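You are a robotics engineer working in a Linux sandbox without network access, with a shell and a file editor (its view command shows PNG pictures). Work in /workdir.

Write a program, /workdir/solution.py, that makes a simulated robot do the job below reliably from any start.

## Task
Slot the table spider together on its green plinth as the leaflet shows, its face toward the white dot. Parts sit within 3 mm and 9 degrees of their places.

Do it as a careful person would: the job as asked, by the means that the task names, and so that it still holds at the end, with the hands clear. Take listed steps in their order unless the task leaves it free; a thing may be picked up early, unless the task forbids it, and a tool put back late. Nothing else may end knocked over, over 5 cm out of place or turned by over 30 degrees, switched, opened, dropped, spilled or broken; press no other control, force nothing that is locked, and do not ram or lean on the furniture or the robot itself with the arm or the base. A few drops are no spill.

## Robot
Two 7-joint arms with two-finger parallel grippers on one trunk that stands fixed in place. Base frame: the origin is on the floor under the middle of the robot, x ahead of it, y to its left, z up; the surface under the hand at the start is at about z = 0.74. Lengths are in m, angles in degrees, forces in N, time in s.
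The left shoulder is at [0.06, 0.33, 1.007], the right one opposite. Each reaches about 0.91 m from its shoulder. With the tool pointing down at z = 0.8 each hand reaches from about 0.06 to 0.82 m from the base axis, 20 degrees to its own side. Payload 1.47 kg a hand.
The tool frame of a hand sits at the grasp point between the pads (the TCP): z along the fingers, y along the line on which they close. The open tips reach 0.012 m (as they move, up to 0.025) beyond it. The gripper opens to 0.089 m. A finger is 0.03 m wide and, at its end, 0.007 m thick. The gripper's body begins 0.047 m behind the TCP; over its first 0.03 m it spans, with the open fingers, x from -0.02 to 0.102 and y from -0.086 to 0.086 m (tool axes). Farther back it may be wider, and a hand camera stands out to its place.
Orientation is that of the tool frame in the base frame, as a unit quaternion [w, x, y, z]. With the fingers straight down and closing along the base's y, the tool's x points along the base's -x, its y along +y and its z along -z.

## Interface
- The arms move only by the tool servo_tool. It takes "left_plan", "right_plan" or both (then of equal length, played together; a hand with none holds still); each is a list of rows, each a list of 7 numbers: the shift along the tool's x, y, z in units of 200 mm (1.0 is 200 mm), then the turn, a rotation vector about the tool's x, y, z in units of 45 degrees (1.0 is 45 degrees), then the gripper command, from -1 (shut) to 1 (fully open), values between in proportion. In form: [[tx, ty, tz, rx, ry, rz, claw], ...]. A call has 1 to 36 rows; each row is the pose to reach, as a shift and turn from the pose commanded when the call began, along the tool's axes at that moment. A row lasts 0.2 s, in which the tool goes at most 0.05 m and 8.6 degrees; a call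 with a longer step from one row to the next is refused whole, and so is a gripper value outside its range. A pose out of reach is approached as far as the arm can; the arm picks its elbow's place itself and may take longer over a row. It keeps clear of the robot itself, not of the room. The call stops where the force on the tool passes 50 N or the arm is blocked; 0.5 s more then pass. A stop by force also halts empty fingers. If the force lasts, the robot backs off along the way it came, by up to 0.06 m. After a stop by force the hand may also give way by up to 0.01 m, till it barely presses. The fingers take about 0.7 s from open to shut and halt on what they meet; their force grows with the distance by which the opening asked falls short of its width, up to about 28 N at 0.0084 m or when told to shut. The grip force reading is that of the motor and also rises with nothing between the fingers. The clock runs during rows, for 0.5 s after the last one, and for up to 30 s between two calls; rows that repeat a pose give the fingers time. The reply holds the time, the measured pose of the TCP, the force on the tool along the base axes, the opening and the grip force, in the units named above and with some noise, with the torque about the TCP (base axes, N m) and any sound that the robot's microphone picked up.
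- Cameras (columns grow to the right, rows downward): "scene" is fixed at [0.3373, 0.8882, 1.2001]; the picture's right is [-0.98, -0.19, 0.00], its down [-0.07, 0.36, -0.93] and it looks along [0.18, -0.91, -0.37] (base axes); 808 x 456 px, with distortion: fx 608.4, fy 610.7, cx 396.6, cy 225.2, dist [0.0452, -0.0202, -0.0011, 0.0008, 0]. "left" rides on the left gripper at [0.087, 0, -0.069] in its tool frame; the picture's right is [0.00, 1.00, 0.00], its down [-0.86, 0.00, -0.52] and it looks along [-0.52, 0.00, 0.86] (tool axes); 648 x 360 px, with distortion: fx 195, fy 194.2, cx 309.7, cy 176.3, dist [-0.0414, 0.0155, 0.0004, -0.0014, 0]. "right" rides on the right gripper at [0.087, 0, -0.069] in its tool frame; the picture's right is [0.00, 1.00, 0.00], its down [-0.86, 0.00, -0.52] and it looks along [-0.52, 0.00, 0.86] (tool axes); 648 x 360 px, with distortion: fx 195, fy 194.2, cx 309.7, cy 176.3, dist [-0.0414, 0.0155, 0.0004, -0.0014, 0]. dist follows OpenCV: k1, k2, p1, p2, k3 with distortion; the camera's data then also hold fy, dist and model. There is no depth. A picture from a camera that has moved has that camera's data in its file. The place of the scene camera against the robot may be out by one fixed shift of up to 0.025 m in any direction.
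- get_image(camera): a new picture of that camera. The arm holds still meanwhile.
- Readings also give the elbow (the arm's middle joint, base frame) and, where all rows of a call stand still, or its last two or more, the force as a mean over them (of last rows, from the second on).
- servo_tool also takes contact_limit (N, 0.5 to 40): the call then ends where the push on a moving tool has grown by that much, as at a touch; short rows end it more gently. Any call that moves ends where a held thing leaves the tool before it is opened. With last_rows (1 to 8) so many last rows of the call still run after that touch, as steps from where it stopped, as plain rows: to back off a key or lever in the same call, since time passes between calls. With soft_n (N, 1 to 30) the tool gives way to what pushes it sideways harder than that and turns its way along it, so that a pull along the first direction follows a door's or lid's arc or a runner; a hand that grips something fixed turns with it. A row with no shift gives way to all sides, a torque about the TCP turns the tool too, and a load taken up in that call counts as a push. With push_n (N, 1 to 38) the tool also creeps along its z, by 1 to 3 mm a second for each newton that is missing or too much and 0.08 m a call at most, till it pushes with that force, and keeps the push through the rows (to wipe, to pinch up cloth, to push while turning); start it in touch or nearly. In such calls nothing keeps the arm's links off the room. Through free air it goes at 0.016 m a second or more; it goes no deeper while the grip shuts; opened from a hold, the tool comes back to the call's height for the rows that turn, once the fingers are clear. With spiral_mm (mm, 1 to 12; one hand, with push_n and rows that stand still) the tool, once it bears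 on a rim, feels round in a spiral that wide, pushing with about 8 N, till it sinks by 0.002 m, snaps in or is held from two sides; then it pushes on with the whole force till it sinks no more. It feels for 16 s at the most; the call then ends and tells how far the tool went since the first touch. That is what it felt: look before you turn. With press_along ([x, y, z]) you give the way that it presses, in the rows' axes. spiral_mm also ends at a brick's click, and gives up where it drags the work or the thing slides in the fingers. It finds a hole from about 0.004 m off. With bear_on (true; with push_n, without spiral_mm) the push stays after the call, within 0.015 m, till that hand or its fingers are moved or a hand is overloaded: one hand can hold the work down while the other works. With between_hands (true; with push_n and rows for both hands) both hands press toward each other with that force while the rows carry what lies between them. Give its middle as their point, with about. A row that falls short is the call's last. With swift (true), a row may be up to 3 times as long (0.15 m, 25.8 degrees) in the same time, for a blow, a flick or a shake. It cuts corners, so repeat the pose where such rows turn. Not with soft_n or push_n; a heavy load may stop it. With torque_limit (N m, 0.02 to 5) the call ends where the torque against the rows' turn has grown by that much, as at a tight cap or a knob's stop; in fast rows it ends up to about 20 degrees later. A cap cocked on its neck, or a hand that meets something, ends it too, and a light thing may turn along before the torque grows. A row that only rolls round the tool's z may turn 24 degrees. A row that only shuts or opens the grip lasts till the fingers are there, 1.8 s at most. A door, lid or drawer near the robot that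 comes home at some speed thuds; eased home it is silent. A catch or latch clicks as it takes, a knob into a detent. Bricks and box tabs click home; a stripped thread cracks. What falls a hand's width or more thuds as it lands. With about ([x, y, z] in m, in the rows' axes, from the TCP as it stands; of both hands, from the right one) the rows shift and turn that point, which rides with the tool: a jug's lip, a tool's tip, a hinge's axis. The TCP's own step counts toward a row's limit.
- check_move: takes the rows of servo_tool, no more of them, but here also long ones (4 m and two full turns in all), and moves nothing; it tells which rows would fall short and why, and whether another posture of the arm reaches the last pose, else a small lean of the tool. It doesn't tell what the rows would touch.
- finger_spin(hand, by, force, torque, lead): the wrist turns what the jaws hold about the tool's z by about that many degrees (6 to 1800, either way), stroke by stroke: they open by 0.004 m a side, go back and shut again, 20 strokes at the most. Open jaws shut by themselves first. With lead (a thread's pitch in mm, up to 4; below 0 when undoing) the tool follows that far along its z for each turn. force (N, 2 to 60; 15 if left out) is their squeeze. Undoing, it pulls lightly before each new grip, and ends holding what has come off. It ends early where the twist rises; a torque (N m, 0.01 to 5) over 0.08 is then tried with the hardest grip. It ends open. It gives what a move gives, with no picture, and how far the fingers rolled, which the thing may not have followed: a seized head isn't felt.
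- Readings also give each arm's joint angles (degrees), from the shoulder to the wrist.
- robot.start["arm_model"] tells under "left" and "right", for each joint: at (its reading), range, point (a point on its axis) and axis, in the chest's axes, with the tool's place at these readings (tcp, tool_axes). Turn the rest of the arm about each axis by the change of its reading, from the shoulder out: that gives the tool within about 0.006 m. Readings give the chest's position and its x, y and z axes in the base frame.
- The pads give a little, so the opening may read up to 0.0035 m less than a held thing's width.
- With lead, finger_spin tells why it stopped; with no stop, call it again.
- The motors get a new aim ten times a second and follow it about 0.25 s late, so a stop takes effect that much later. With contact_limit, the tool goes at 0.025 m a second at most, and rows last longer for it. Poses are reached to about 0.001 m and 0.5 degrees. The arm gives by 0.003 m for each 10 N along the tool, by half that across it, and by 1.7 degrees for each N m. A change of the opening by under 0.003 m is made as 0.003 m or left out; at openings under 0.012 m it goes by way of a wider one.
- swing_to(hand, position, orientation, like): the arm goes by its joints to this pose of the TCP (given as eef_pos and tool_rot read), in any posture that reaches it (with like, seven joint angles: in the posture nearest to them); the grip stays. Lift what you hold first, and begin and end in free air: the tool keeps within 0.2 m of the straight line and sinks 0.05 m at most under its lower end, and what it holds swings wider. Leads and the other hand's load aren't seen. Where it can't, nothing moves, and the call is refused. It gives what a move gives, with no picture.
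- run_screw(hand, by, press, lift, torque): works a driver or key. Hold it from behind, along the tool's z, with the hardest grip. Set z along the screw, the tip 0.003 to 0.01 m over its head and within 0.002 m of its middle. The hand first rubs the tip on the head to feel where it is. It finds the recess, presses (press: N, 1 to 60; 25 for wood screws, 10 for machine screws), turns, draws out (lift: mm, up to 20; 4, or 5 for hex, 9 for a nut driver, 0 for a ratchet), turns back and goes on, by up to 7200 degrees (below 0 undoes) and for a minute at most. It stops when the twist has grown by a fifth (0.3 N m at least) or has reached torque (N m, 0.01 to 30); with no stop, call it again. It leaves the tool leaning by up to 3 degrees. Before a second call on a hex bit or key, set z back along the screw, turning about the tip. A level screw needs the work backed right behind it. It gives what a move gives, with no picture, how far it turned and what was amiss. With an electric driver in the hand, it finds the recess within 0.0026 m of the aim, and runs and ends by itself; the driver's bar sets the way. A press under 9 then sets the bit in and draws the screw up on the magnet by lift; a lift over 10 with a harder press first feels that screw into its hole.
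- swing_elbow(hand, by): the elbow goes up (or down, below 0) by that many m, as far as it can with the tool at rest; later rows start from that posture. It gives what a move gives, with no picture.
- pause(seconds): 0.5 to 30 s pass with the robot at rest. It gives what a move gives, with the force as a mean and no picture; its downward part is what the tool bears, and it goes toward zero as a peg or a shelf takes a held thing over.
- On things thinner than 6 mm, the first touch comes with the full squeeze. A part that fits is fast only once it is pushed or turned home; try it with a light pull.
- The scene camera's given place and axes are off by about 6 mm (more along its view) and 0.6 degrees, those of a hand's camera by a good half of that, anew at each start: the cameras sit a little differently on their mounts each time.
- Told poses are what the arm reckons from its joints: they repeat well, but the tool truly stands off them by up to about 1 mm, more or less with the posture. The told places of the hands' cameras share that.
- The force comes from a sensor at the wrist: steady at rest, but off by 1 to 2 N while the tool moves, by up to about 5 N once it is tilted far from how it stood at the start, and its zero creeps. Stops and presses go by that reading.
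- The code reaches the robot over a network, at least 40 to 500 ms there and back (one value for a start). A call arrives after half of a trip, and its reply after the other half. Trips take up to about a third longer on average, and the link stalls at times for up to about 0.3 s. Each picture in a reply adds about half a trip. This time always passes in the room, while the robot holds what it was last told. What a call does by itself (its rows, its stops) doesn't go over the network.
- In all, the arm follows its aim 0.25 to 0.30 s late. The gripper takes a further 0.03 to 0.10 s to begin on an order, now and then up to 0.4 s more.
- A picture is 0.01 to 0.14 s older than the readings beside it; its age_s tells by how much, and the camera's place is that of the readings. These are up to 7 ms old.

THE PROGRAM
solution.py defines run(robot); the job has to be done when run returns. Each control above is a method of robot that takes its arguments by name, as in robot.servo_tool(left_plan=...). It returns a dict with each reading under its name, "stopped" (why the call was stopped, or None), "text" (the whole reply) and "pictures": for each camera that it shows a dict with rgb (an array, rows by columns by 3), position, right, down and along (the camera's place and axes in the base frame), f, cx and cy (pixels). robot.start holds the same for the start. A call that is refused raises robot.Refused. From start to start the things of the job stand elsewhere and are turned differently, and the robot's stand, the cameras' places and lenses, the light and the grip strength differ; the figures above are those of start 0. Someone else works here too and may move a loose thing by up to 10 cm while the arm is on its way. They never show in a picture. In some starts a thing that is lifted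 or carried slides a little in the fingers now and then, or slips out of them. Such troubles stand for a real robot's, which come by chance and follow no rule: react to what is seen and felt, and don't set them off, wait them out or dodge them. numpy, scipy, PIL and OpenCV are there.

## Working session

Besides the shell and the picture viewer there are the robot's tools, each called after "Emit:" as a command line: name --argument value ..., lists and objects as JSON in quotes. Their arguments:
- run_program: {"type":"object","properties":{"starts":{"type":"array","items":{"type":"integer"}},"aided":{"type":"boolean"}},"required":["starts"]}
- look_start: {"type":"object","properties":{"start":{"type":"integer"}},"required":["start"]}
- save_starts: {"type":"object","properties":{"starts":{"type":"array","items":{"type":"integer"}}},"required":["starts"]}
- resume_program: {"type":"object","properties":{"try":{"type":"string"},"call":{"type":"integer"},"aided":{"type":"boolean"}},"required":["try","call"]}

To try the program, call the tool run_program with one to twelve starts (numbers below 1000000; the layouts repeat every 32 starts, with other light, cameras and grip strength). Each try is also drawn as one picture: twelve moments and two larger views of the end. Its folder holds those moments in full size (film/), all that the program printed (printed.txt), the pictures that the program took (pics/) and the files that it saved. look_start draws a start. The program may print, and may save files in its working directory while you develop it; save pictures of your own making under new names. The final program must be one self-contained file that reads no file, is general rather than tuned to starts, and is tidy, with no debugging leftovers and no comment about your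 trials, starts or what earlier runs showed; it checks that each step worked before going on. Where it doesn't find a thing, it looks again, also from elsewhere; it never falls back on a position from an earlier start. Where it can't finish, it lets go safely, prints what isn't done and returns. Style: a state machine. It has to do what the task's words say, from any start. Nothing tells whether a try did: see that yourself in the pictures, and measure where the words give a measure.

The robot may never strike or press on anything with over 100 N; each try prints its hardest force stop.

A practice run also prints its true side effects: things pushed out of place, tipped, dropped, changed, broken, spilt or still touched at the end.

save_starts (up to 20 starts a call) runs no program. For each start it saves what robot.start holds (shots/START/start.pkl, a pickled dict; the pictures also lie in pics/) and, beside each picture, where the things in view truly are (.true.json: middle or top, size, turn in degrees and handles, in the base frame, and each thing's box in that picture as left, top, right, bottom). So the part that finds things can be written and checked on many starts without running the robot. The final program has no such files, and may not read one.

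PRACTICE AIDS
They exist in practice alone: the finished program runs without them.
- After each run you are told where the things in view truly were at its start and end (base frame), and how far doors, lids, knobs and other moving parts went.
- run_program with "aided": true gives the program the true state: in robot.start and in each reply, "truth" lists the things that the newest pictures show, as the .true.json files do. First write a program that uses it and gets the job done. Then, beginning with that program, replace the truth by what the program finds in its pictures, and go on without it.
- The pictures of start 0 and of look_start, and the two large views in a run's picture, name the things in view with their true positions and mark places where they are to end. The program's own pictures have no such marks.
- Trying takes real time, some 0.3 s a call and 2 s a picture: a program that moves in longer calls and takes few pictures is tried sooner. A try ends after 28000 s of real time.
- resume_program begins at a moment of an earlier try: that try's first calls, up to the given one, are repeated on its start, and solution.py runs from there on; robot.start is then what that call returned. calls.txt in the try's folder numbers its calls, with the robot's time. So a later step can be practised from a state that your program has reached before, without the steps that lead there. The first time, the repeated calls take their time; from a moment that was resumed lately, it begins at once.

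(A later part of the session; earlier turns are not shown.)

```bash
cd /workdir; cat src/p5_plan.py src/p6_bench.py
```

```text
# ---------------------------------------------------------------------------------------------
# Planning grips, and where the free hand watches from
# ---------------------------------------------------------------------------------------------
@dataclass
class Plan:
    """Which hand takes a part, the tool's pose on that part, and whether it goes in turned round."""
    hand: str
    grasp: np.ndarray
    flip: np.ndarray
    cost: float


def grasp_of(plate, lean=0.0, offset=0.0):
    """The tool's pose in the frame of the plate that it holds."""
    return shift(offset, 0, plate.grip_height) @ turn("y", lean) @ shift(z=finger_reach(THICK)) @ POINTING_DOWN


def grasps_of(plate):
    """The plate's grasps, each with a cost; the plain ones come first."""
    if plate is SPINE:
        ways = [(lean, offset) for lean in (0, -10, 10, -18, 20, 30) for offset in (0, -20, 20, -35, 35)]
    else:
        ways = [(lean, -4 * (lean > 25)) for lean in (0, 8, 16, 24, 32)]
    return sorted((((lean / 8) ** 2 + (offset / 20) ** 2, grasp_of(plate, lean, offset * MM)) for lean, offset in ways),
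                  key=lambda way: way[0])


def seat_of(plate, notch):
    """The plate's final pose on the plinth."""
    if plate is SPINE:
        return shift(z=-TAB_DEPTH)
    return shift(notch * MM, 0, NOTCH_FLOOR - plate.slot_top) @ turn("z", 90)


def carrying_height(plate):
    """The height of the TCP at which the held plate clears everything."""
    return TALLEST + 0.012 + plate.grip_height + finger_reach(THICK)


def lifted(pose, height):
    return moved(pose, UP * max(height - pose[2, 3], 0))


def plan_transfer(hand, plate, source, target, allowed=lambda tool: True):
    """The cheapest way for this hand to take the plate from one pose to the other, or None."""
    plans = []
    for cost, grasp in grasps_of(plate):
        if plans and cost > plans[0].cost:
            break
        for first in FLIPS:
            pick = source @ first @ grasp
            if not (reaches(hand, pick) and reaches(hand, moved(pick, 0.025 * UP))):
                continue
            for second in [first] if plate is SPINE else FLIPS:
                place = target @ second @ grasp
                if reaches(hand, place) and reaches(hand, moved(place, 0.07 * UP)) and allowed(pick):
                    swing = abs(coordinates(hand, pick)[3] - coordinates(hand, place)[3])
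                    awkward = 0.3 * (place[1, 0] * SIDE[hand] < 0)
                    plans.append(Plan(hand, first @ grasp, second @ first, cost + swing / 400 + awkward))
        plans.sort(key=lambda plan: plan.cost)
    return plans[0] if plans else None


def board_gap(board, pose, other):
    """The room between a board at this pose and another one."""
    return other.shape.beyond(apply(inv(other.pose) @ pose, board.shape.points)).min()


def shown_to(watcher, part, tool):
    """The holding tool's pose, turned about the vertical so that a round plate faces the watcher's camera squarely."""
    place = tool @ part.pose
    middle = apply(place, part.shape.middle)
    angle = wrap(2 * (heading(apply(watcher, CAMERA_IN_TOOL[:3, 3]) - middle) - heading(place[:3, 1]))) / 2
    turned = frame(middle) @ turn("z", angle) @ frame(-middle) @ tool
    return turned if part.shape.round and reaches(part.bearer, turned) else tool


def plan_watch(arms, hand, part, high, low, others):
    """Poses from which this hand's camera sees a part that the other hand holds high and low over its seat; the best first."""
    worker, place = OTHER[hand], high @ part.pose
    spot, outline = apply(place, (0, 0, part.shape.mouth)), part.shape.points[::3]
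    at_slot = np.abs(outline[:, 0]) < (45 if part.shape is SPINE else 5) * MM
    at_slot &= outline[:, 2] < max(part.shape.slot_top, TAB_DEPTH) + MM
    taken = np.vstack([np.vstack([arm_balls(worker, tool), np.insert(apply(tool @ part.pose, outline), 3, 0, axis=1)])
                       for tool in (moved(low, -0.03 * UP), low, high, moved(high, 0.03 * UP))])
    hull, candidates = hand_points(0.0), []
    for bearing, distance, aside, lean in product(range(0, 360, 12), (0.15, 0.18, 0.21, 0.25), (-50, -35, -20, 20, 35, 50), (0, -20, -40)):
        if abs(place[:3, 1] @ turn("z", bearing)[:3, 0]) < 0.45:
            continue
        pose = tool_pose((0, 0, 0), bearing + aside, lean)
        eye = apply(frame(spot) @ turn("z", bearing), (-distance, 0, 0.3 * distance))
        pose = lifted(moved(pose, eye - apply(pose, CAMERA_IN_TOOL[:3, 3])), TALLEST + 0.015 - apply(pose, hull)[:, 2].min())
        camera = pose @ CAMERA_IN_TOOL
        local = apply(inv(camera), spot)
        in_view = local[2] > 0.8 * abs(local[0]) + 0.01 and local[2] > 1.5 * abs(local[1])
        in_room = max(pose[0, 3], camera[0, 3]) < spot[0] + 0.1 and norm(apply(pose, WRIST)[:2]) > 0.27
        if in_view and in_room and reaches(hand, pose) and clearance(arm_balls(hand, pose), taken) > 0.025:
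            candidates.append(((unit(camera[:3, 3] - spot) @ place[:3, 1]) ** 2 / norm(local), pose))
    candidates.sort(key=lambda candidate: -candidate[0])

    def worth(size, pose):
        shown, camera = shown_to(pose, part, high), pose @ CAMERA_IN_TOOL
        gaps = [clearance(arm_balls(hand, passed), taken) for passed in arms.route(hand, pose)]
        if min(*gaps, clearance(arm_balls(hand, pose), arm_balls(worker, shown))) < 0.015:
            return 0
        picture = dict(zip(("right", "down", "along", "position"), camera[:3].T), rgb=np.zeros((360, 648, 3)), f=195, cx=310, cy=176)
        above, below = (View(picture, hand, arms.mount[hand], {worker: tool}, {hand: 0.0, worker: THICK})
                        .sees(apply(tool @ part.pose, outline), others) for tool in (shown, low))
        askew = part.shape.round * abs(unit(apply(inv(shown @ part.pose), camera[:3, 3]))[0])
        return size * above.mean() * above[at_slot].mean() * (1 + below.mean()) * (1 - askew)

    ranked = sorted(((worth(*candidate), candidate[1]) for candidate in candidates[:70]), key=lambda entry: -entry[0])
    return [pose for value, pose in ranked if value > 0.6 * ranked[0][0]]


# ---------------------------------------------------------------------------------------------
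# Planning how to get a fallen part back into a hand
# ---------------------------------------------------------------------------------------------
FINGER_HALF = 15.5 * MM
PLAY = 12 * MM                # by which the fingers stand wider than what they are to take
CAMERA_AND_WRIST = np.array([((0.06, -0.024, -0.11), (0.104, 0.024, -0.048)), ((-0.055, -0.07, -0.3), (0.075, 0.07, -0.105))])


@dataclass
class Pinch:
    """A grip on a plate: the hand, the tool's pose on the plate and the width between the pads."""
    hand: str
    grasp: np.ndarray
    width: float
    play: float = PLAY


def tilt(pose):
    """How far a tool is from pointing down."""
    return float(np.degrees(np.arccos(np.clip(-pose[2, 2], -1, 1))))


def hand_solids(gap):
    return np.vstack([hand_boxes(gap), CAMERA_AND_WRIST])


def hand_points(gap):
    grid = np.array(list(product(np.linspace(0, 1, 7), np.linspace(0, 1, 3), np.linspace(0, 1, 7))))
    return np.vstack([low + grid * (high - low) for low, high in hand_solids(gap)])


def hand_room(tool, gap, points):
    """How near the nearest of the points comes to the hand."""
    local, solids = apply(inv(tool), points)[:, None], hand_solids(gap)
    return np.maximum(solids[:, 0] - local, local - solids[:, 1]).max(2).min(initial=0.05)


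def approach(tool):
    """The poses by which a hand comes to a grip."""
    back = tool @ shift(z=-0.03)
    return [moved(back, 0.05 * UP), moved(back, 0.025 * UP), back, tool @ shift(z=-0.015), tool]


class Clutter:
    """What a hand has to keep clear of near the table."""

    def __init__(self, things):
        self.boards = [thing for thing in things if isinstance(thing.shape, Board)]
        self.points = np.vstack([np.zeros((1, 3))] + [apply(thing.place(), np.vstack([thing.shape.points[::3], thing.shape.inside[::8]]))
                                                    for thing in things if thing not in self.boards])

    def room(self, hand, tool, gap):
        """The least room on the way to this pose; below zero if the hand cannot get there."""
        if tilt(tool) > 50 or not (reaches(hand, tool) and reaches(hand, approach(tool)[1])):
            return -1.0
        hull = apply(tool, hand_points(gap))
        over_ground = (hull[:, 2] - ground_height(hull, self.boards)).min() + 3 * MM
        near = self.points[norm(self.points - tool[:3, 3], axis=1) < 0.2]
        return over_ground if over_ground < 0 else min(hand_room(pose, gap, near) for pose in approach(tool)) - THICK / 2

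    def free_spots(self):
        """Places on the racks where a part can be laid down, the roomiest first."""
        spots = np.vstack([apply(board.pose, [(x, y, 0) for x in np.arange(-0.08, 0.081, 0.02) for y in np.arange(-0.09, 0.07, 0.02)])
                           for board in self.boards if board.shape is not PLINTH])
        room = np.minimum(norm(spots[:, None, :2] - self.points[:, :2], axis=2).min(1), 0.1)
        return spots[np.argsort(0.02 * np.abs(spots[:, 1]) - room)]


def edge_pinches(plate, pose):
    """Grasps (cost, tool's pose on the plate, width) on two opposite edges of a plate, from its upper face."""
    inward, grasps = np.array([0, -1.0 if pose[2, 1] > 0 else 1.0, 0]), []
    for point, way, normal in zip(plate.points[::3], plate.ways[::3], plate.normals[::3]):
        along, across = ((plate.points - point) @ np.array([way, -normal]).T).T
        width = across[(np.abs(along) < 1 * MM) & (across > 2 * MM)].min(initial=1)
        strip = across[(np.abs(along) < FINGER_HALF + 2 * MM) & (across > -0.02) & (across < width + 0.02)]
        if 6 * MM < width < FULL_GAP - PLAY and np.ptp(strip) < width + 1.6 * MM:
            site = frame(point - normal * width / 2 + inward * THICK / 2, np.array([np.cross(normal, inward), normal, inward]).T)
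            for pitch in 0, -15, 15, -30, 30:
                corner = shift(x=-3 * MM * np.sign(pitch)) @ turn("y", pitch) @ shift(x=FINGER_HALF * np.sign(pitch))
                grasps.append(((pitch / 15) ** 2, site @ corner @ shift(z=-finger_reach(width)), width))
    return grasps


def face_pinches(plate):
    """Grasps on the two faces of a plate, from any side."""
    return [(1.0, frame(point - 10 * MM * normal, np.array([np.cross(across, -normal), across, -normal]).T) @ shift(z=-finger_reach(THICK)), THICK)
            for point, normal in zip(plate.points[::6], plate.normals[::6]) for across in np.array([(0, 1, 0), (0, -1, 0)])
            if plate.hides(point[None] - 6 * MM * normal + (0, 0.01, 0), point - 6 * MM * normal - (0, 0.01, 0), -1 * MM)[0]]


def roomy_pinches(part, grasps, clutter, random):
    """Those of the grasps that a hand can get to, the best first."""
    ranked = []
    for hand, (cost, grasp, width) in product(HANDS, grasps):
        tool = part.pose @ grasp
        room = clutter.room(hand, tool, width + PLAY)
        if room > 0 and (width > THICK or hand_room(grasp, width + PLAY, part.shape.points) > 2 * MM):
            leverage = norm(apply(grasp, (0, 0, finger_reach(width))) - part.shape.middle)
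            ranked.append((cost + (tilt(tool) / 30) ** 2 + 0.012 / (room + 0.002) + 10 * leverage + random.random(), Pinch(hand, grasp, width)))
    return [pinch for _, pinch in sorted(ranked, key=lambda entry: entry[0])]


def plan_handover(pinch, plate, middle, target):
    """The pose in which to hold out a plate that is pinched by its edges, and the other hand's plan, if any."""
    giver, taker = pinch.hand, OTHER[pinch.hand]
    facing = FLIPS[int(pinch.grasp[1, 2] * SIDE[giver] > 0)]
    hull = np.vstack([apply(pinch.grasp, hand_points(gap)) for gap in (pinch.width, pinch.width + PLAY)])

    def easy(hand, tool):
        return tilt(tool) < 63 and reaches(hand, tool) and 50 < winding(hand, tool) < 310

    for swivel, slope in product((0, -30, 30), (45, 30, 60)):
        pose = frame(middle) @ turn("z", swivel) @ turn("x", slope * SIDE[giver]) @ facing @ shift(z=-plate.grip_height)
        if easy(giver, pose @ pinch.grasp):
            plan = plan_transfer(taker, plate, pose, target, lambda tool: easy(taker, tool) and min(
                hand_room(inv(pose) @ tool @ shift(z=-back), THICK + 1.5 * PLAY, hull) for back in (0, 0.02, 0.04)) > 1.5 * MM)
            if plan:
                return pose, plan
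    return None, None


# ---------------------------------------------------------------------------------------------
# What is where
# ---------------------------------------------------------------------------------------------
STEPS = [(SPINE, 0)] + LEAFLET
BOARD_SPREAD = spread(4, 4, 1, 0.3, 0.3, 1.5)


def pooled(result):
    """The share of all the fitted outlines that has an edge."""
    return sum(share * count for share, count in result.values()) / max(sum(count for _, count in result.values()), 30)


def sits_at(part, seat, within=2.3 * MM):
    """Whether a part's pose is, within what the task allows, the given one."""
    miss = to_step(inv(seat @ frame(part.shape.middle)) @ part.pose @ frame(part.shape.middle))
    return norm(miss[:3]) < within and norm(miss[3:]) < 6


class Bench:
    """The boards and the parts. A part is borne by a rack, a hand or the plinth, or else it is loose."""

    def __init__(self):
        self.plinth = Thing(PLINTH, np.eye(4))
        self.racks = [Thing(shape, np.eye(4)) for shape in (DISC_RACK, LEG_RACK)]
        self.boards = [self.plinth] + self.racks
        self.parts = [Thing(plate, pose, rack) for rack in self.racks for plate, pose in rack.shape.slots]
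        self.lost = set(self.boards)
        self.dragged = {board: np.zeros(3) for board in self.boards}
        self.seated = []

    def group(self, board):
        return [board] + [part for part in self.parts if part.bearer is board]

    def scene(self, *but):
        """The things whose places are known."""
        return [thing for thing in self.boards + self.parts if not {thing, thing.bearer} & self.lost and thing not in but]

    def waiting(self, plate):
        return [part for part in self.parts if part.shape is plate and part not in self.seated]

    def rank(self, part):
        """Which of two like parts goes first: a loose one, or else the one that makes room for the hand."""
        if part.bearer is None:
            return 0, norm((part.pose - self.plinth.pose @ self.next_seat())[:3, 3])
        return 1, part.place()[0, 3] * (-1 if part.shape is SHORT else 1)

    def next_seat(self):
        return seat_of(*STEPS[len(self.seated)])

    def hand_for(self, position):
        return "left" if position[1] > self.plinth.pose[1, 3] else "right"

    def find(self, board, views, roughly_known):
        """Search the views for a board whose place is unknown."""
        held = [part for part in self.parts if part.bearer in HANDS]
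        group, guesses, last = self.group(board), [], board.pose
        free = {board: spread(6, 6, 0.5, 0.2, 0.2, 3), **{view.slack: spread(3, 3, 8, 0.5, 0.5, 0.5) for view in roughly_known}}
        for pose, score in find_boards(views, board.shape, 1 if board is self.plinth else 3, held):
            for angle in range(0, 360, 90 if board is self.plinth else 180):
                board.pose = pose @ turn("z", angle)
                if board is self.plinth:
                    evidence = 1 + (board.pose[:3, 0] @ last[:3, 0] > 0.7)
                elif group[1:]:
                    evidence = np.mean([colour_share(views, part, group)[0] for part in group[1:]])
                else:
                    evidence = float(norm(to_step(inv(last) @ board.pose) / np.repeat([0.15, 60], 3)) < 1)
                if score > 0.35 and evidence > 0.3:
                    guesses.append((evidence * score, board.pose))
        for _, board.pose in sorted(guesses, key=lambda guess: -guess[0])[:2]:
            if pooled(fit(views, group, free, group + held, WIDE_SEARCH)) > 0.5:
                self.lost.discard(board)
                return
        board.pose = last

    def turn_to_dot(self, views):
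        """Turn the square plinth's frame by quarter turns till it agrees with the white dot."""
        poses = [self.plinth.pose @ turn("z", angle) for angle in range(0, 360, 90)]
        contrasts = np.array([dot_contrast(views, pose, self.scene(self.plinth)) for pose in poses])
        if contrasts.max() < np.sort(contrasts)[-2] + 0.15:
            raise Trouble("cannot make out the white dot")
        self.plinth.pose = poses[contrasts.argmax()]

    def track(self, board, views):
        """Fit a board and what stands on it to new views; it is lost if it is no longer there."""
        before = board.pose
        result = fit(views, self.group(board), {board: BOARD_SPREAD}, self.scene())
        if max(result[board][0] * (result[board][1] > 80), pooled(result)) < 0.6:
            board.pose = before
            self.lost.add(board)
            raise Trouble(f"the {board.shape.name} is not where it was")
        return result

    def find_part(self, part, views, spot):
        """Search the views for a loose part near a spot. Returns the share of its outline that is borne out."""
        others, seat = self.scene(part), self.plinth.pose @ self.next_seat()
        found = find_loose(views, part.shape, spot, self.boards, [thing for thing in others if thing not in self.boards])
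        guesses = [part.pose]
        for pose, score in found:
            middles = np.array([apply(guess, part.shape.middle) for guess in guesses[1:]]).reshape(-1, 3)
            if score > 0.15 and len(guesses) < 6 and (norm(middles - apply(pose, part.shape.middle), axis=1) > 5 * MM * len(middles)).all():
                guesses.append(pose)
        guesses.append(seat)
        _, share, part.pose = max((settle(views, part, guess, others) for guess in guesses),
                                  key=lambda outcome: outcome[0] + 0.1 * (norm((outcome[2] - seat)[:3, 3]) < 5 * MM))
        return share

    def plinth_pull(self, placer=None):
        """The shift of the plinth that brings the remaining notches within easy reach.

        A placer is the hand that is to put in the next part, if that is not the one on its rack's side.
        """
        home = {plate: self.hand_for(rack.pose[:3, 3]) for rack in self.racks for plate, _ in rack.shape.slots}
        jobs = [(home[plate], plate, seat_of(plate, notch)) for plate, notch in STEPS[len(self.seated):]]
        if placer:
            jobs[0] = (placer, *jobs[0][1:])
        nearest = min(rack.pose[0, 3] - self.dragged[rack][0] for rack in self.racks) - 0.06

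        def cost(pull):
            pose = moved(self.plinth.pose, pull)
            reserve = moved(pose, (0.006 * (norm(pull) > 0), 0, 0))
            plans = [plan_transfer(hand, plate, reserve @ seat, reserve @ seat) for hand, plate, seat in jobs]
            total = max(plan.cost if plan else 1000 for plan in plans)
            if norm(pull):
                squeeze = max(0.008 - min(board_gap(self.plinth, pose, rack) for rack in self.racks), 0)
                total += (1 if len(self.seated) == 1 else 100) + 20 * norm(pull) + 200 * max(nearest - pose[0, 3], 0) + 2000 * squeeze
            return total

        pulls = [np.array([-back, side, 0]) for back in np.arange(0, max(self.plinth.pose[0, 3] - nearest + 0.06, 0.01), 0.015)
                 for side in (0, -0.02, 0.02)]
        return pulls[0] if cost(pulls[0]) < 2 else min(pulls, key=cost)
```

```bash
cd /workdir; sed -n 1,270p src/p7_job.py
```

```text
# ---------------------------------------------------------------------------------------------
# The job: each state is a method that returns the next one
# ---------------------------------------------------------------------------------------------
MOST_TROUBLES = 30
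TRIES_A_HOLD = 4
CARRYING_STEP = 0.018
SPINE_TIP = 15.0


class Job:
    def __init__(self, robot):
        self.arms, self.bench = Arms(robot), Bench()
        self.random = np.random.default_rng(0)
        self.calibrated = set()
        self.part = None              # the part in work
        self.plan = None              # how it goes to its seat
        self.pinch = None             # how it is taken, or held
        self.handover = None          # where it changes hands
        self.onward = None            # the state that goes on with it once it is in a hand
        self.pull = None              # the board to drag, and by how much
        self.tool = None              # the working tool's pose as its camera last told it
        self.slides = 0               # how often the part has slid over its seat
        self.drop = 0.0               # how far the held part is over its seat
        self.put_off = set()          # loose parts that wait while their twin goes first
        self.amiss = []               # plates that the last look did not find in their seats
        self.troubles = self.tries = 0

    def run(self):
        state = self.survey
        while state:
            try:
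                state = state()
            except (Trouble, self.arms.robot.Refused) as trouble:
                print(f"{state.__name__}: {trouble}")
                self.troubles += 1
                self.tries += 1
                if state == self.finish:
                    break
                state = self.recover if self.troubles <= MOST_TROUBLES + 2 else self.finish
        missing = [plate.name for plate in self.amiss + [plate for plate, _ in STEPS[len(self.bench.seated):]]]
        print("Not in place: " + ", ".join(missing) if missing else "The spider is together.")

    # ----- looking round ---------------------------------------------------------------------

    def survey(self):
        """Find the plinth and the racks, if need be from several places."""
        arms, bench = self.arms, self.bench
        for place in None, (0.47, 0.17, 20), (0.55, 0.25, 280), (0.5, 0.3, 70):
            for hand in HANDS:
                if place and hand != self.holder():
                    arms.travel(hand, tool_pose((place[0], place[1] * SIDE[hand], 1.02), place[2] * SIDE[hand]))
            views = arms.look(*HANDS)
            for board in bench.boards:
                if board in bench.lost:
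                    bench.find(board, views, [view for view in views if view.hand not in self.calibrated])
            if bench.lost.isdisjoint(bench.boards):
                return self.calibrate
        raise Trouble("cannot see the " + " and the ".join(board.shape.name for board in bench.boards if board in bench.lost))

    def calibrate(self):
        """Learn how each camera sits on its hand, from several views of the same boards."""
        arms, bench = self.arms, self.bench
        for hand in [hand for hand in HANDS if hand not in self.calibrated]:
            arms.take_turn(hand)
            arms.opening[hand] = 0.0
            boards = [bench.plinth, max(bench.racks, key=lambda rack: SIDE[hand] * rack.pose[1, 3])]
            focus, views = np.mean([board.pose[:3, 3] for board in boards], axis=0), []
            for yaw, lean, back, height in (30, 0, 0.12, 0.22), (100, 20, 0.03, 0.19), (190, 0, 0.02, 0.18), (270, 0, 0.03, 0.17):
                pose = frame(focus) @ tool_pose((0, 0, height), yaw * SIDE[hand], lean)
                arms.travel(hand, within_reach(hand, moved(pose, back * unit(pose[:3, 0] * (1, 1, 0)))))
                views += arms.look(hand)
            free = {arms.mount[hand]: spread(3, 3, 7, 0.5, 0.5, 0.5), **{board: spread(8, 8, 0.5, 0.15, 0.15, 3) for board in boards},
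                    **{view.slack: spread(0.3, 0.3, 0.3, 0.06, 0.06, 0.06) for view in views}}
            fit(views, boards, free, bench.scene(), WIDE_SEARCH)
            for view, board in product(views, boards):
                result = fit([view], bench.group(board), {board: spread(1, 1, 0.5)}, bench.scene(), (1.5,))
                if result[board][1] > 60 and max(result[board][0], pooled(result)) < 0.5:
                    arms.mount[hand].pose = np.eye(4)
                    bench.lost.add(board)
                    raise Trouble(f"the views of the {board.shape.name} do not agree")
            bench.turn_to_dot(views)
            self.calibrated.add(hand)
        return self.choose

    def look_around(self, spot):
        """Five views of a spot from all sides; the boards near it are fitted to them."""
        arms, bench, views = self.arms, self.bench, []
        hand = bench.hand_for(spot)
        arms.take_turn(hand)
        arms.opening[hand] = 0.0
        for yaw, x, y in (70, -0.13, -0.09), (70, 0, -0.03), (110, 0.1, -0.09), (250, 0.1, 0.09), (290, -0.13, 0.09):
            pose = tool_pose((0, 0, EMPTY_HEIGHT + 0.01), yaw * SIDE[hand])
            eye = np.array([spot[0] + x, spot[1] + y * SIDE[hand], 0])
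            arms.travel(hand, within_reach(hand, moved(pose, eye - CAMERA_IN_TOOL[0, 3] * pose[:3, 0])))
            views += arms.look(hand)
        for board in bench.boards:
            if norm(board.pose[:2, 3] - spot[:2]) < 0.25:
                bench.track(board, views)
        return views

    # ----- taking a part from its rack ---------------------------------------------------------

    def choose(self):
        """Pick out the leaflet's next part and a way to carry it; bring things within reach first."""
        bench = self.bench
        if self.holder():
            return self.onward if self.tries < TRIES_A_HOLD else self.lay_down
        if len(bench.seated) == len(STEPS):
            return self.put_back
        plate = STEPS[len(bench.seated)][0]
        self.part = min(bench.waiting(plate), key=lambda part: (part in self.put_off, *bench.rank(part)))
        if self.part.bearer is None:
            return self.search
        self.pull = bench.plinth, bench.plinth_pull() if bench.seated else np.zeros(3)
        if self.pull[1].any():
            return self.drag
        hand = bench.hand_for(self.part.bearer.pose[:3, 3])
        for back in np.arange(0, 0.12, 0.005):
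            self.plan = plan_transfer(hand, plate, moved(self.part.place(), (-back, 0, 0)), bench.plinth.pose @ bench.next_seat())
            if self.plan:
                self.pull = self.part.bearer, np.array([-back - 0.006, 0, 0])
                return self.drag if back else self.pick
        raise Trouble(f"no way to carry the {plate.name} to its place")

    def close_on(self, hand, part, grasp):
        """Close the fingers on a part that stands in a board. Returns its pose in the tool frame."""
        arms, bench, board = self.arms, self.bench, part.bearer
        arms.take_turn(hand)
        arms.opening[hand] = 0.04 if board in bench.racks or len(bench.seated) < 2 else 0.008
        arms.travel(hand, within_reach(hand, moved(lifted(part.place() @ grasp, EMPTY_HEIGHT), (-0.03, 0, 0))))
        bench.track(board, arms.look(hand))
        arms.go(hand, moved(part.place() @ grasp, 0.028 * UP), step=0.02)
        views = arms.look(hand)
        share, count = bench.track(board, views)[part]
        if count > 30 and share < 0.4 and board in bench.racks:
            self.let_slip(part)
            raise Trouble(f"the {part.shape.name} is not in its slot")
        if arms.feel(hand, arms.aim[hand] @ inv(views[0].tools[hand]) @ part.place() @ grasp, 6) > 2 * MM:
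            raise Trouble(f"something is in the way of the fingers at the {part.shape.name}")
        views = arms.look(hand)
        bench.track(board, views)
        if not arms.grab(hand, THICK):
            if board in bench.racks:
                self.let_slip(part)
            raise Trouble(f"the fingers did not get the {part.shape.name}")
        seen = to_step(grasp @ inv(views[0].tools[hand]) @ part.place())
        return inv(grasp) @ from_step(seen * (1, 0, 1, 0, 1, 0))

    def drag(self):
        """Slide a board over the table by a part that stands in it."""
        arms, bench, (board, pull), ways = self.arms, self.bench, self.pull, []
        for hand, part, flip in product(HANDS, bench.group(board)[1:], FLIPS):
            for cost, grasp in grasps_of(part.shape) if part.shape is not SPINE or len(bench.seated) < 2 else ():
                tool = part.place() @ flip @ grasp
                if all(reaches(hand, moved(tool, by)) for by in (0 * UP, 0.03 * UP, pull)):
                    ways.append((cost + 30 * norm(tool[:2, 3] - board.pose[:2, 3]) + stretch(hand, tool)
                                 + 100 * (board is bench.plinth and part is not bench.seated[-1]), hand, part, flip @ grasp))
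        if not ways:
            raise Trouble(f"cannot reach the {board.shape.name}")
        _, hand, part, grasp = min(ways, key=lambda way: way[0])
        self.close_on(hand, part, grasp)
        start = arms.aim[hand]
        arms.feel(hand, moved(start, pull), 14, step=0.005)
        done = (arms.aim[hand] - start)[:3, 3] * (1, 1, 0)
        board.pose = moved(board.pose, done)
        bench.dragged[board] += done
        arms.grip(hand, 0.03 if board in bench.racks or len(bench.seated) < 2 else 0.008)
        arms.go(hand, moved(arms.aim[hand], 0.03 * UP), step=0.015)
        bench.track(board, arms.look(hand))
        return self.choose

    def pick(self):
        """Take the part and draw it out of its slot."""
        self.pinch, self.onward = Pinch(self.plan.hand, self.plan.grasp, THICK), self.carry
        return self.draw_out(self.close_on(self.plan.hand, self.part, self.plan.grasp), 0.022 * UP)

    def draw_out(self, in_tool, way):
        """Note that the part is in the hand, and move it gently off what it rests on."""
        arms, hand = self.arms, self.pinch.hand
        self.part.pose, self.part.bearer, self.tries = in_tool, hand, 0
        self.put_off.discard(self.part)
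        if arms.feel(hand, moved(arms.aim[hand], way), 12) > 4 * MM:
            self.let_slip(self.part)
            raise Trouble(f"the {self.part.shape.name} did not come along")
        return self.onward

    def holder(self):
        return self.part.bearer if self.part and self.part.bearer in HANDS else None

    def check_grip(self):
        if not self.arms.holds(self.pinch.hand, self.pinch.width):
            raise Trouble(f"the {self.part.shape.name} has slipped out of the fingers")

    def let_slip(self, part):
        """Note that a part is loose, somewhere near where it was last."""
        part.pose, part.bearer = part.place(self.arms.poses()), None
        self.bench.lost.add(part)

    # ----- putting it in its place -------------------------------------------------------------

    def target(self):
        """The pose on the plinth that the part in hand goes to."""
        return self.bench.next_seat() @ self.plan.flip

    def hover_height(self, close):
        """How far over its seat the part is held: just over the slot, or clear of the seated parts."""
        plate = self.part.shape
        if plate is SPINE:
            return TAB_DEPTH + (0.004 if close else 0.025)
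        tops = [SPINE_TOP] + [other.pose[2, 3] + min(other.shape.height, 0.077) for other in self.bench.seated[-2:] if not close]
        return max(tops) + (0.003 if close else 0.012) - plate.mouth - self.target()[2, 3]

    def tip_side(self):
        """The side, along the plinth's y, toward which the spine is tipped: that of the working arm."""
        return np.sign(apply(inv(self.bench.plinth.pose), SHOULDER[self.plan.hand])[1])

    def over_seat(self, height):
        """The tool's pose that holds the part over its seat. The spine comes in tipped, with one edge of its tabs over the slots."""
        tip = shift(y=-1.8 * MM * self.tip_side()) @ turn("x", -SPINE_TIP * self.tip_side()) if self.part.shape is SPINE else np.eye(4)
        return self.bench.plinth.pose @ shift(z=height) @ self.target() @ tip @ inv(self.part.pose)

    def carry(self):
        """Bring the part over its place, and the other hand to where it can watch."""
        arms, bench, hand, part = self.arms, self.bench, self.plan.hand, self.part
        height, self.slides = carrying_height(part.shape), 0
        arms.rest(OTHER[hand])
        arms.travel(hand, within_reach(hand, lifted(self.over_seat(0), height)), height, CARRYING_STEP)
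        self.check_grip()
        bench.track(bench.plinth, arms.look(hand))
        high, low = (self.over_seat(self.hover_height(close)) for close in (False, True))
        arms.go(hand, high, step=0.02)
        arms.opening[OTHER[hand]] = 0.0
        poses = plan_watch(arms, OTHER[hand], part, high, low, bench.scene(part))
        if not poses:
            raise Trouble("there is no place to watch from")
        arms.travel(OTHER[hand], poses[3 * self.tries % len(poses)])
        return self.measure

    def look_together(self):
        """Views of the plinth from the working hand and from the watching one, tied together."""
        bench, hand = self.bench, self.plan.hand
        own, other = views = self.arms.look(hand, OTHER[hand])
        results = (bench.track(bench.plinth, [own]),
                   fit([other], bench.group(bench.plinth), {other.slack: spread(2, 2, 2, 0.5, 0.5, 0.5)}, bench.scene()))
        if bench.seated:
            spine = {view: result[bench.seated[0]] for view, result in zip(views, results)}
            if sum(count for _, count in spine.values()) > 300 and pooled(spine) < 0.3:
                while bench.seated:
                    self.let_slip(bench.seated.pop())
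                self.tries = TRIES_A_HOLD
                raise Trouble("the spine no longer stands in the plinth")
        return views, {bench.plinth: BOARD_SPREAD, other.slack: spread(1, 1, 1, 0.3, 0.3, 0.3)}

    def measure(self):
        """Show the part's slot to the watching hand, and find how the part lies in the fingers."""
        arms, bench, hand, part = self.arms, self.bench, self.plan.hand, self.part
        high = self.over_seat(self.hover_height(False))
        arms.go(hand, high, shown_to(arms.aim[OTHER[hand]], part, high), step=0.015)
        self.check_grip()
        views, free = self.look_together()
        last = part.pose
        if follow_slide(views, part, bench.scene()) < 0.5:
            part.pose = last
            raise Trouble(f"cannot make out the {part.shape.name} in the fingers")
        fit(views, bench.group(bench.plinth) + [part], {**free, part: spread(0.5, 0.2, 0.5, 0.2, 0.5, 0.2)}, bench.scene(), (2, 1.5))
        self.tool = views[0].tools[hand]
        return self.align

    def align(self):
        """Come down to just over the slot and correct there, unless the part has slid in the fingers meanwhile."""
```

```bash
cd /workdir; sed -n 270,540p src/p7_job.py; cat dev/dbg.py build.sh
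```

```text
        """Come down to just over the slot and correct there, unless the part has slid in the fingers meanwhile."""
        arms, bench, hand, part = self.arms, self.bench, self.plan.hand, self.part
        for attempt in range(5):
            step = arms.aim[hand] @ inv(self.tool) @ self.over_seat(self.hover_height(True))
            arms.go(hand, lifted(step, arms.aim[hand][2, 3]), step, step=0.012)
            self.check_grip()
            views, _ = self.look_together()
            self.tool, measured = views[0].tools[hand], part.pose
            share, count = fit(views, [part], {part: spread(2, 0.3, 2, 0.1, 0.1, 0.1)}, bench.scene(), (4, 3, 2, 1.5))[part]
            slide, part.pose = to_step(inv(measured) @ part.pose), measured @ shift(y=(inv(measured) @ part.pose)[1, 3])
            if count > 60 and (share < 0.5 or norm(slide[:3]) > 2.2 * MM) and self.slides < 3:
                self.slides += 1
                return self.measure
            mouth = part.pose @ shift(z=part.shape.mouth)
            miss = to_step(inv(self.over_seat(self.hover_height(True)) @ mouth) @ self.tool @ mouth)
            if norm(miss[:2]) < (0.45 + 0.15 * attempt) * MM and abs(miss[2]) < 1.5 * MM and norm(miss[3:]) < 1.5:
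                self.drop = self.hover_height(True) + miss[2]
                return self.stand_spine if part.shape is SPINE else self.seat
        raise Trouble(f"cannot hold the {part.shape.name} steady over its slot")

    def stand_spine(self):
        """Dip the edge of the tipped tabs into the slots, slide it against their wall, and stand the spine up as it sinks."""
        arms, bench, hand, side = self.arms, self.bench, self.plan.hand, self.tip_side()
        top = arms.aim[hand]
        arms.feel(hand, moved(top, (TAB_DEPTH - 2 * MM - self.drop) * UP), 2.5, step=0.001)
        pressed = moved(arms.aim[hand], -1 * MM * UP)
        arms.go(hand, pressed, moved(pressed, 3.5 * MM * side * bench.plinth.pose[:3, 1] - 0.5 * MM * UP), step=0.001)
        foot = arms.aim[hand] @ self.part.pose
        upright = moved(foot @ turn("x", SPINE_TIP * side) @ inv(self.part.pose), -1.5 * MM * UP)
        arms.go(hand, upright, step=0.003)
        foot = (arms.aim[hand] @ self.part.pose)[:3, 3]
        depth = foot[2] - ((top @ self.part.pose)[2, 3] - self.drop)
        short = arms.feel(hand, moved(arms.aim[hand], -(depth + 3 * MM) * UP), 10, step=0.0013) - 3 * MM
        self.check_grip()
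        bench.plinth.pose = moved(bench.plinth.pose, (foot - bench.plinth.pose[:3, 3]) * (1, 1, 0))
        if short < 2.5 * MM:
            return self.release
        arms.go(hand, moved(arms.aim[hand], 0.012 * UP), step=0.005)
        raise Trouble(f"the spine stopped {short / MM:.0f} mm over its seat")

    def seat(self):
        """Lower the part slowly. Once both slots have taken each other, it sinks home by its own weight."""
        arms, hand, plate = self.arms, self.plan.hand, self.part.shape
        top = arms.aim[hand]
        short = arms.feel(hand, moved(top, -(self.drop + 1 * MM) * UP), 5, step=0.0013) - 1 * MM
        self.check_grip()
        if short < SPINE_TOP - NOTCH_FLOOR + plate.slot_top - plate.mouth - 5 * MM:
            return self.release
        arms.go(hand, top, step=0.005)
        raise Trouble(f"the {plate.name} stopped {short / MM:.0f} mm over its seat")

    def release(self):
        """Open just enough to clear the part but not its neighbour, and draw the hand up."""
        arms, bench, hand, part = self.arms, self.bench, self.plan.hand, self.part
        arms.grip(hand, 0.02 if part.shape is SPINE else 0.008)
        part.pose, part.bearer = self.target(), bench.plinth
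        aside = moved(arms.aim[hand], -0.8 * MM * bench.plinth.pose[:3, 0])
        arms.go(hand, aside, moved(aside, 0.02 * UP), moved(aside, 0.065 * UP), step=0.01)
        return self.verify

    def sits_right(self, part, views, free, within=2.3 * MM):
        seat = part.pose
        result = fit(views, self.bench.group(self.bench.plinth) if free else [part], {**free, part: spread(1, 1, 4, 2, 3, 2)}, self.bench.scene())
        right, part.pose = result[part][0] > 0.5 and sits_at(part, seat, within), seat
        return right

    def verify(self):
        """See that the part sits in its place."""
        if not self.sits_right(self.part, *self.look_together()):
            raise Trouble(f"the {self.part.shape.name} does not sit right")
        self.bench.seated.append(self.part)
        self.tries = 0
        self.arms.rest(OTHER[self.plan.hand])
        return self.choose

    # ----- getting a fallen part back ----------------------------------------------------------

    def search(self):
        """Look for the loose part round its last place, then over the whole table."""
        bench, part = self.bench, self.part
        bench.lost.add(part)
        last = apply(part.pose, part.shape.middle)
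        beside = [rack.pose[:3, 3] + (0, 0.22 * SIDE[bench.hand_for(rack.pose[:3, 3])], 0) for rack in bench.racks]
        others = [middle + (x, 0, 0) + self.random.uniform(-0.03, 0.03, 3)
                  for middle in [board.pose[:3, 3] for board in bench.boards] + beside for x in (-0.08, 0.1)]
        for spot in [last] + sorted(others, key=lambda spot: norm(spot - last)):
            for _ in range(3):
                share = bench.find_part(part, self.look_around(spot), spot)
                place = apply(part.pose, part.shape.middle)
                if share > 0.6 and norm(place[:2] - spot[:2]) < 0.07:
                    bench.lost.discard(part)
                    return self.retrieve
                if share < 0.45 or norm(place[:2] - spot[:2]) < 0.02:
                    break
                spot = place
        part.pose = frame(last - part.shape.middle)
        self.put_off.add(part)
        self.troubles += MOST_TROUBLES // 3
        raise Trouble(f"cannot find the {part.shape.name}")

    def retrieve(self):
        """Choose how to take the loose part: by its faces if it stands, by its edges if it lies."""
        bench, part, plate = self.bench, self.part, self.part.shape
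        seat, clutter = bench.plinth.pose @ bench.next_seat(), Clutter(bench.scene(part))
        for flip in FLIPS[:1] if plate is SPINE else FLIPS:
            if sits_at(part, seat @ flip):
                part.pose, part.bearer = bench.next_seat() @ flip, bench.plinth
                bench.seated.append(part)
                return self.choose
        for play in 2 * PLAY, PLAY, PLAY / 3:
            plans = [plan_transfer(hand, plate, part.pose, seat, lambda tool: clutter.room(hand, tool, THICK + play) > (play - PLAY) / 4)
                     for hand in HANDS]
            if any(plans):
                self.plan = min(filter(None, plans), key=lambda plan: plan.cost)
                self.pinch, self.onward = Pinch(self.plan.hand, self.plan.grasp, THICK, play), self.carry
                return self.pick_up
        pinches = roomy_pinches(part, edge_pinches(plate, part.pose), clutter, self.random)
        middle = (max(0.52, min(rack.pose[0, 3] for rack in bench.racks) - 0.1), 0, 0.97)
        for self.pinch in pinches[:80]:
            self.handover, self.plan = plan_handover(self.pinch, plate, middle, seat)
            if self.plan:
                self.onward = self.hand_over
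                return self.pick_up
        for taker in {OTHER[pinch.hand] for pinch in pinches if bench.seated}:
            self.pull = bench.plinth, bench.plinth_pull(taker)
            if self.pull[1].any():
                return self.drag
        pinches += roomy_pinches(part, face_pinches(plate), clutter, self.random)
        if pinches:
            self.pinch, self.onward = pinches[0], self.lay_down
            self.troubles += 1
            return self.pick_up
        self.put_off.add(part)
        raise Trouble(f"no way to get at the {plate.name}")

    def pick_up(self):
        """Take the loose part. Fingers that take it by its edges first feel for the surface beside it."""
        arms, part, pinch, hand = self.arms, self.part, self.pinch, self.pinch.hand
        arms.take_turn(hand)
        arms.opening[hand] = pinch.width + pinch.play
        path = approach(part.pose @ pinch.grasp)
        arms.travel(hand, within_reach(hand, path[0]))
        arms.go(hand, *path[1:3], step=0.015)
        views = arms.look(hand)
        share, count = fit(views, [part], {part: spread(1, 0.2, 1, 0.2, 1, 0.2)}, self.bench.scene(), (3, 2, 1.5))[part]
        if count > 60 and share < 0.35:
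            raise Trouble(f"the {part.shape.name} has moved")
        goal = arms.aim[hand] @ inv(views[0].tools[hand]) @ part.pose @ pinch.grasp
        growth = finger_reach(pinch.width) - finger_reach(pinch.width + pinch.play)
        beyond = (growth + 2 * MM) * (pinch.width > THICK)
        if arms.feel(hand, goal @ shift(z=beyond), 4, step=0.003) > beyond + 2.8 * MM:
            raise Trouble(f"something is in the way of the fingers at the {part.shape.name}")
        if beyond:
            arms.go(hand, arms.aim[hand] @ shift(z=-growth - 0.3 * MM))
        if not arms.grab(hand, pinch.width):
            raise Trouble(f"the fingers did not get the {part.shape.name}")
        in_tool = inv(arms.aim[hand]) @ goal @ inv(pinch.grasp) if beyond else inv(pinch.grasp)
        return self.draw_out(in_tool, 0.025 * unit(UP - goal[:3, 2]))

    def hand_over(self):
        """Hold the part out aslant; the other hand takes it by its faces."""
        arms, part, giver, taker = self.arms, self.part, self.pinch.hand, self.plan.hand
        arms.rest(taker)
        arms.travel(giver, self.handover @ self.pinch.grasp, TALLEST + 0.05 + part.shape.half_width, CARRYING_STEP)
        self.check_grip()
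        arms.opening[taker] = THICK + 1.5 * PLAY
        tool = part.place(arms.poses()) @ self.plan.grasp
        arms.travel(taker, tool @ shift(z=-0.12))
        arms.go(taker, tool @ shift(z=-0.04), step=0.02)
        views = arms.look(giver, taker)
        free = {part: spread(3, 1, 3, 4, 6, 4), views[1].slack: spread(0.7, 0.7, 0.7, 0.15, 0.15, 0.15)}
        if fit_afresh(views, part, free, [], 36)[0] < 0.4:
            raise Trouble(f"cannot make out the {part.shape.name} in the fingers")
        tool = part.place(arms.poses()) @ self.plan.grasp
        arms.go(taker, tool @ shift(z=-0.03), step=0.02)
        if arms.feel(taker, tool, 3) > 2 * MM or not arms.grab(taker, THICK):
            raise Trouble(f"the {taker} hand did not get the {part.shape.name}")
        arms.grip(giver, self.pinch.width + self.pinch.play)
        part.pose, part.bearer = inv(self.plan.grasp), taker
        self.pinch, self.onward, self.tries = Pinch(taker, self.plan.grasp, THICK), self.carry, 0
        arms.go(giver, arms.aim[giver] @ shift(z=-0.08), step=0.02)
        return self.carry

    def lay_down(self):
        """Lay the held part on a free place of a rack, from where it can be taken anew."""
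        arms, part, hand, width = self.arms, self.part, self.pinch.hand, self.pinch.width
        clutter = Clutter(self.bench.scene(part))
        for spot, yaw in product(clutter.free_spots(), self.random.permutation(np.arange(45, 316, 45))):
            tool = tool_pose(spot, yaw * SIDE[hand], 0, 35 * (width == THICK))
            body = apply(tool @ part.pose, part.shape.points[::3])
            lowest = min(body[:, 2].min() - THICK / 2, apply(tool, hand_points(width))[:, 2].min())
            by = np.r_[(spot - body.mean(0))[:2], spot[2] - lowest + 1 * MM]
            tool = moved(tool, by)
            if clutter.room(hand, tool, width + PLAY) > 4 * MM and norm((body + by)[:, None, :2] - clutter.points[:, :2], axis=2).min() > 0.012:
                break
        else:
            raise Trouble(f"there is no room to lay the {part.shape.name} down")
        height = TALLEST + 0.05 + part.shape.half_width
        arms.rest(OTHER[hand])
        arms.travel(hand, within_reach(hand, lifted(tool, height)), height, CARRYING_STEP)
        arms.go(hand, moved(tool, 0.025 * UP), step=0.02)
        arms.feel(hand, tool, 4)
        self.let_slip(part)
        return self.recover

    # ----- ending ------------------------------------------------------------------------------

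    def recover(self):
        """Get the empty hands clear, then look for whatever has moved."""
        arms, bench, part = self.arms, self.bench, self.part
        if self.holder() and not arms.holds(self.holder(), self.pinch.width):
            self.let_slip(part)
        if part and part.bearer is bench.plinth and part not in bench.seated:
            self.let_slip(part)
        for hand in sorted(HANDS, key=lambda hand: arms.aim[hand][2, 3], reverse=True):
            if hand != self.holder():
                arms.withdraw(hand)
        if self.troubles > MOST_TROUBLES:
            return self.lay_down if self.holder() else self.finish
        return self.calibrate if bench.lost.isdisjoint(bench.boards) else self.survey

    def put_back(self):
        """Push the plinth back to where it stood, with the open fingers on its near edge."""
        arms, bench, plinth = self.arms, self.bench, self.bench.plinth
        way = -bench.dragged[plinth]
        while norm(way) > 0.03 and min(board_gap(plinth, moved(plinth.pose, way), rack) for rack in bench.racks) < 2 * MM:
            way = 0.9 * way
        if norm(way) <= 0.03 or self.tries > 2:
            return self.review
        inward = max((sign * plinth.pose[:3, axis] for sign in (1, -1) for axis in (0, 1)), key=lambda axis: axis @ way)
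        corner = plinth.pose[:3, 3] - inward * (PLINTH.half[0] + 0.008) - 5 * MM * UP
        tool = tool_pose(corner, heading(inward), -8) @ shift(x=FINGER_HALF, z=-finger_reach(FULL_GAP))
        hand = max(HANDS, key=lambda hand: wrap(winding(hand, moved(tool, way))))
        arms.take_turn(hand)
        arms.opening[hand] = FULL_GAP
        arms.travel(hand, moved(lifted(tool, EMPTY_HEIGHT), -0.02 * inward))
        before = plinth.pose
        bench.track(plinth, arms.look(hand))
        tool = plinth.pose @ inv(before) @ tool
        arms.go(hand, moved(tool, 0.03 * UP - 0.01 * inward), step=0.02)
        if arms.feel(hand, tool, 4) > 2 * MM:
            raise Trouble("something is in the way of the fingers at the plinth")
        done = way - unit(way) * arms.feel(hand, moved(tool, way + 0.008 * inward), 14, step=0.005)
        plinth.pose, bench.dragged[plinth] = moved(plinth.pose, done), np.zeros(3)
        clear = moved(arms.aim[hand], -0.02 * inward)
        arms.go(hand, moved(clear, 4 * MM * UP), lifted(clear, EMPTY_HEIGHT + 0.04), step=0.02)
        bench.lost.add(plinth)
        return self.survey

    def review(self):
        """Look the finished spider over."""
        views = self.look_around(self.bench.plinth.pose[:3, 3])
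        self.amiss = [part.shape for part in self.bench.seated if not self.sits_right(part, views, {}, 3 * MM)]
        return self.finish

    def finish(self):
        for hand in HANDS:
            self.arms.withdraw(hand)


def run(robot):
    Job(robot).run()


# ======================= development wrapper =======================
import pickle,time,traceback,sys
np.set_printoptions(precision=2,suppress=True,linewidth=200)
LOG=[]; STATE=['']; OFFSET=[np.eye(4)]
JL=open('joints.txt','w'); _print=print; _LF=open('log.txt','w')
def print(*a,**k):
    k.pop('file',None); _print(*a,file=_LF,**k); _LF.flush()
def ps(T):
    e=Rotation.from_matrix(T[:3,:3]).as_euler('xyz',degrees=True); return f"[{T[0,3]*1000:.1f} {T[1,3]*1000:.1f} {T[2,3]*1000:.1f} | {e[0]:.1f} {e[1]:.1f} {e[2]:.1f}]"
class Spy:
    def __init__(s,r): s.r=r; s.start=r.start; s.Refused=r.Refused; s.last=r.start; s.truth=r.start.get('truth'); s.n=0; s.known={}
    def __getattr__(s,k):
        f=getattr(s.r,k)
        def g(**a):
            o=f(**a); s.n+=1
            if 'left_eef_pos' in o: s.last=o
            if o.get('stopped') or 'sound' in o.get('text','') or 'heard' in o.get('text',''):
                h='left' if 'left_plan' in a else 'right'
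                print('      #',s.n,k,h,np.array(o[h+'_eef_pos'])*1000,o[h+'_force'],o[h+'_finger_gap'],(o.get('stopped') or '')[:110],[l for l in o['text'].split('\n') if 'sound' in l or 'heard' in l or 'since' in l])
            if k=='servo_tool' and STATE[0] in('seat','stand_spine') and JOB.holder():
                h=JOB.holder(); P=JOB.part; T=frame(o[h+'_eef_pos'],Rotation.from_quat(np.roll(o[h+'_tool_rot'],-1)).as_matrix())
                e=to_step(inv(JOB.bench.plinth.pose@JOB.target()@shift(z=P.shape.slot_top))@T@OFFSET[0]@P.pose@shift(z=P.shape.slot_top))
                print('      @',s.n,(e[:3]*1000).round(1),e[3:].round(1),'F',(JOB.bench.plinth.pose@JOB.target())[:3,:3].T@o[h+'_force'])
            if k in('servo_tool','swing_to','swing_elbow'):
                JL.write(f"{s.n} {k} {[x for x in a if x!='hand']} L {o['left_joint angles']} {o['left_eef_pos']} R {o['right_joint angles']} {o['right_eef_pos']} {[l for l in o['text'].split(chr(10)) if not l.startswith(('left_','right_','clock','chest'))]}\n"); JL.flush()
            if k=='get_image': s.truth=o.get('truth'); s.known.update({(t[0],round(t[1][0],2),round(t[1][1],2)):t for t in s.tr('')})
            return o
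        return g
    def tr(s,*names):
        return [(t['name'],t['centre'],t.get('yaw'),t.get('tilt')) for t in s.truth or [] if any(n in t['name'] for n in names) and 'centre' in t]
_fit=fit
def fit(views,things,free,scene=(),reaches=(6,4,3,2,1.5)):
    before={t:t.pose for t in free}
    r=_fit(views,things,free,scene,reaches)
    who=sys._getframe(1).f_code.co_name
    ch=' '.join(f"{t.shape.name if t.shape else 'cam'}{ps(inv(before[t])@t.pose)}" for t in free if t.shape or len(free)<5 or t in JOB.arms.mount.values())
    low=' '.join(f"{t.shape.name[:5]}:{a:.2f}/{n}" for t,(a,n) in r.items() if a<0.7 or t in free)
    if (len(free)>1 or who not in('calibrate','look_together')) and who not in('rate','fit_afresh') and not(who=='follow_slide' and reaches[0]==3): print(f"      fit#{SPY.n} {who} {'+'.join(v.hand[0] for v in views)} {pooled(r):.2f} {low} {ch}")
    return r
_view=Arms.view
def view(self,hand,picture):
    v=_view(self,hand,picture)
    J=JOB.bench
    idx={t:i for i,t in enumerate(J.boards+J.parts)}
    LOG.append(dict(n=SPY.n,hand=hand,picture={k:x for k,x in picture.items()},mount=self.mount[hand].pose,tools=self.poses(),gaps=self.gaps(),truth=SPY.truth,
        things=[(t.shape.name,t.pose,idx.get(t.bearer,t.bearer)) for t in J.boards+J.parts]))
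    return v
Arms.view=view
def _wrap(name):
    f=getattr(Job,name)
    def g(self,*a):
        t0=time.process_time()
        print(f"{name} n={SPY.n} t={SPY.last['clock']}",self.part.shape.name if self.part and name!='choose' else '',(self.pull[0].shape.name,self.pull[1]) if name=='drag' else '',
              f"{self.plan.hand} cost {self.plan.cost:.1f}" if name=='pick' else '',
              (ps(self.part.pose),[t for t in SPY.known.values() if norm(np.subtract(t[1],apply(self.part.pose,self.part.shape.middle)))<0.012]) if name=='retrieve' else '',
              f"{self.pinch.hand} w{self.pinch.width*1000:.1f} play {self.pinch.play*1000:.0f} {ps(self.pinch.grasp)} tilt {tilt(self.part.pose@self.pinch.grasp):.0f} then {self.onward.__name__}" if name=='pick_up' else '',
              f"gap {self.arms.gaps()[self.pinch.hand]}" if name=='hand_over' else '')
        if name=='search': SPY.known={}
        STATE[0]=name
        if name in('seat','stand_spine'):
            l=LOG[-2]; cam=tidy(frame(l['picture']['position'],np.array([l['picture'][k] for k in ('right','down','along')]).T))
            OFFSET[0]=inv(l['tools'][l['hand']])@cam@inv(CAMERA_IN_TOOL)
            c=apply(self.tool@self.part.pose,self.part.shape.middle)
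            print('      HELD',ps(self.part.pose),[(((np.array(t[1])-c)*1000).round(1),t[3]) for t in SPY.tr('') if norm(np.subtract(t[1],c))<0.012])
        return f(self,*a)
    g.__name__=name; setattr(Job,name,g)
for _n in STATES if 'STATES' in globals() else 'survey calibrate choose drag pick carry measure align stand_spine seat release verify recover finish search retrieve pick_up hand_over lay_down put_back review'.split(): _wrap(_n)
def run(robot):
    global SPY,JOB
    SPY=Spy(robot); JOB=Job(SPY)
    try: JOB.run()
    except Exception: print(traceback.format_exc()); _print(traceback.format_exc()[-600:])
    finally:
        for l in LOG: l['picture']['rgb']=cv2.imencode('.jpg',l['picture']['rgb'],[1,98,cv2.IMWRITE_JPEG_SAMPLING_FACTOR,cv2.IMWRITE_JPEG_SAMPLING_FACTOR_444])[1]
        pickle.dump(LOG,open('views.pkl','wb'))
        _print('TROUBLES',JOB.troubles,'seated',len(JOB.bench.seated))
        print('TROUBLES',JOB.troubles,'seated',len(JOB.bench.seated),'cpu',round(time.process_time()),'mounts',[ps(m.pose) for m in JOB.arms.mount.values()])
#!/bin/sh
cd /workdir; if [ "$1" = final ]; then cat src/p*.py > solution.py; else cat src/p*.py dev/dbg.py > solution.py; fi; python3 -c "import ast;ast.parse(open('solution.py').read())"; wc -l solution.py
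```

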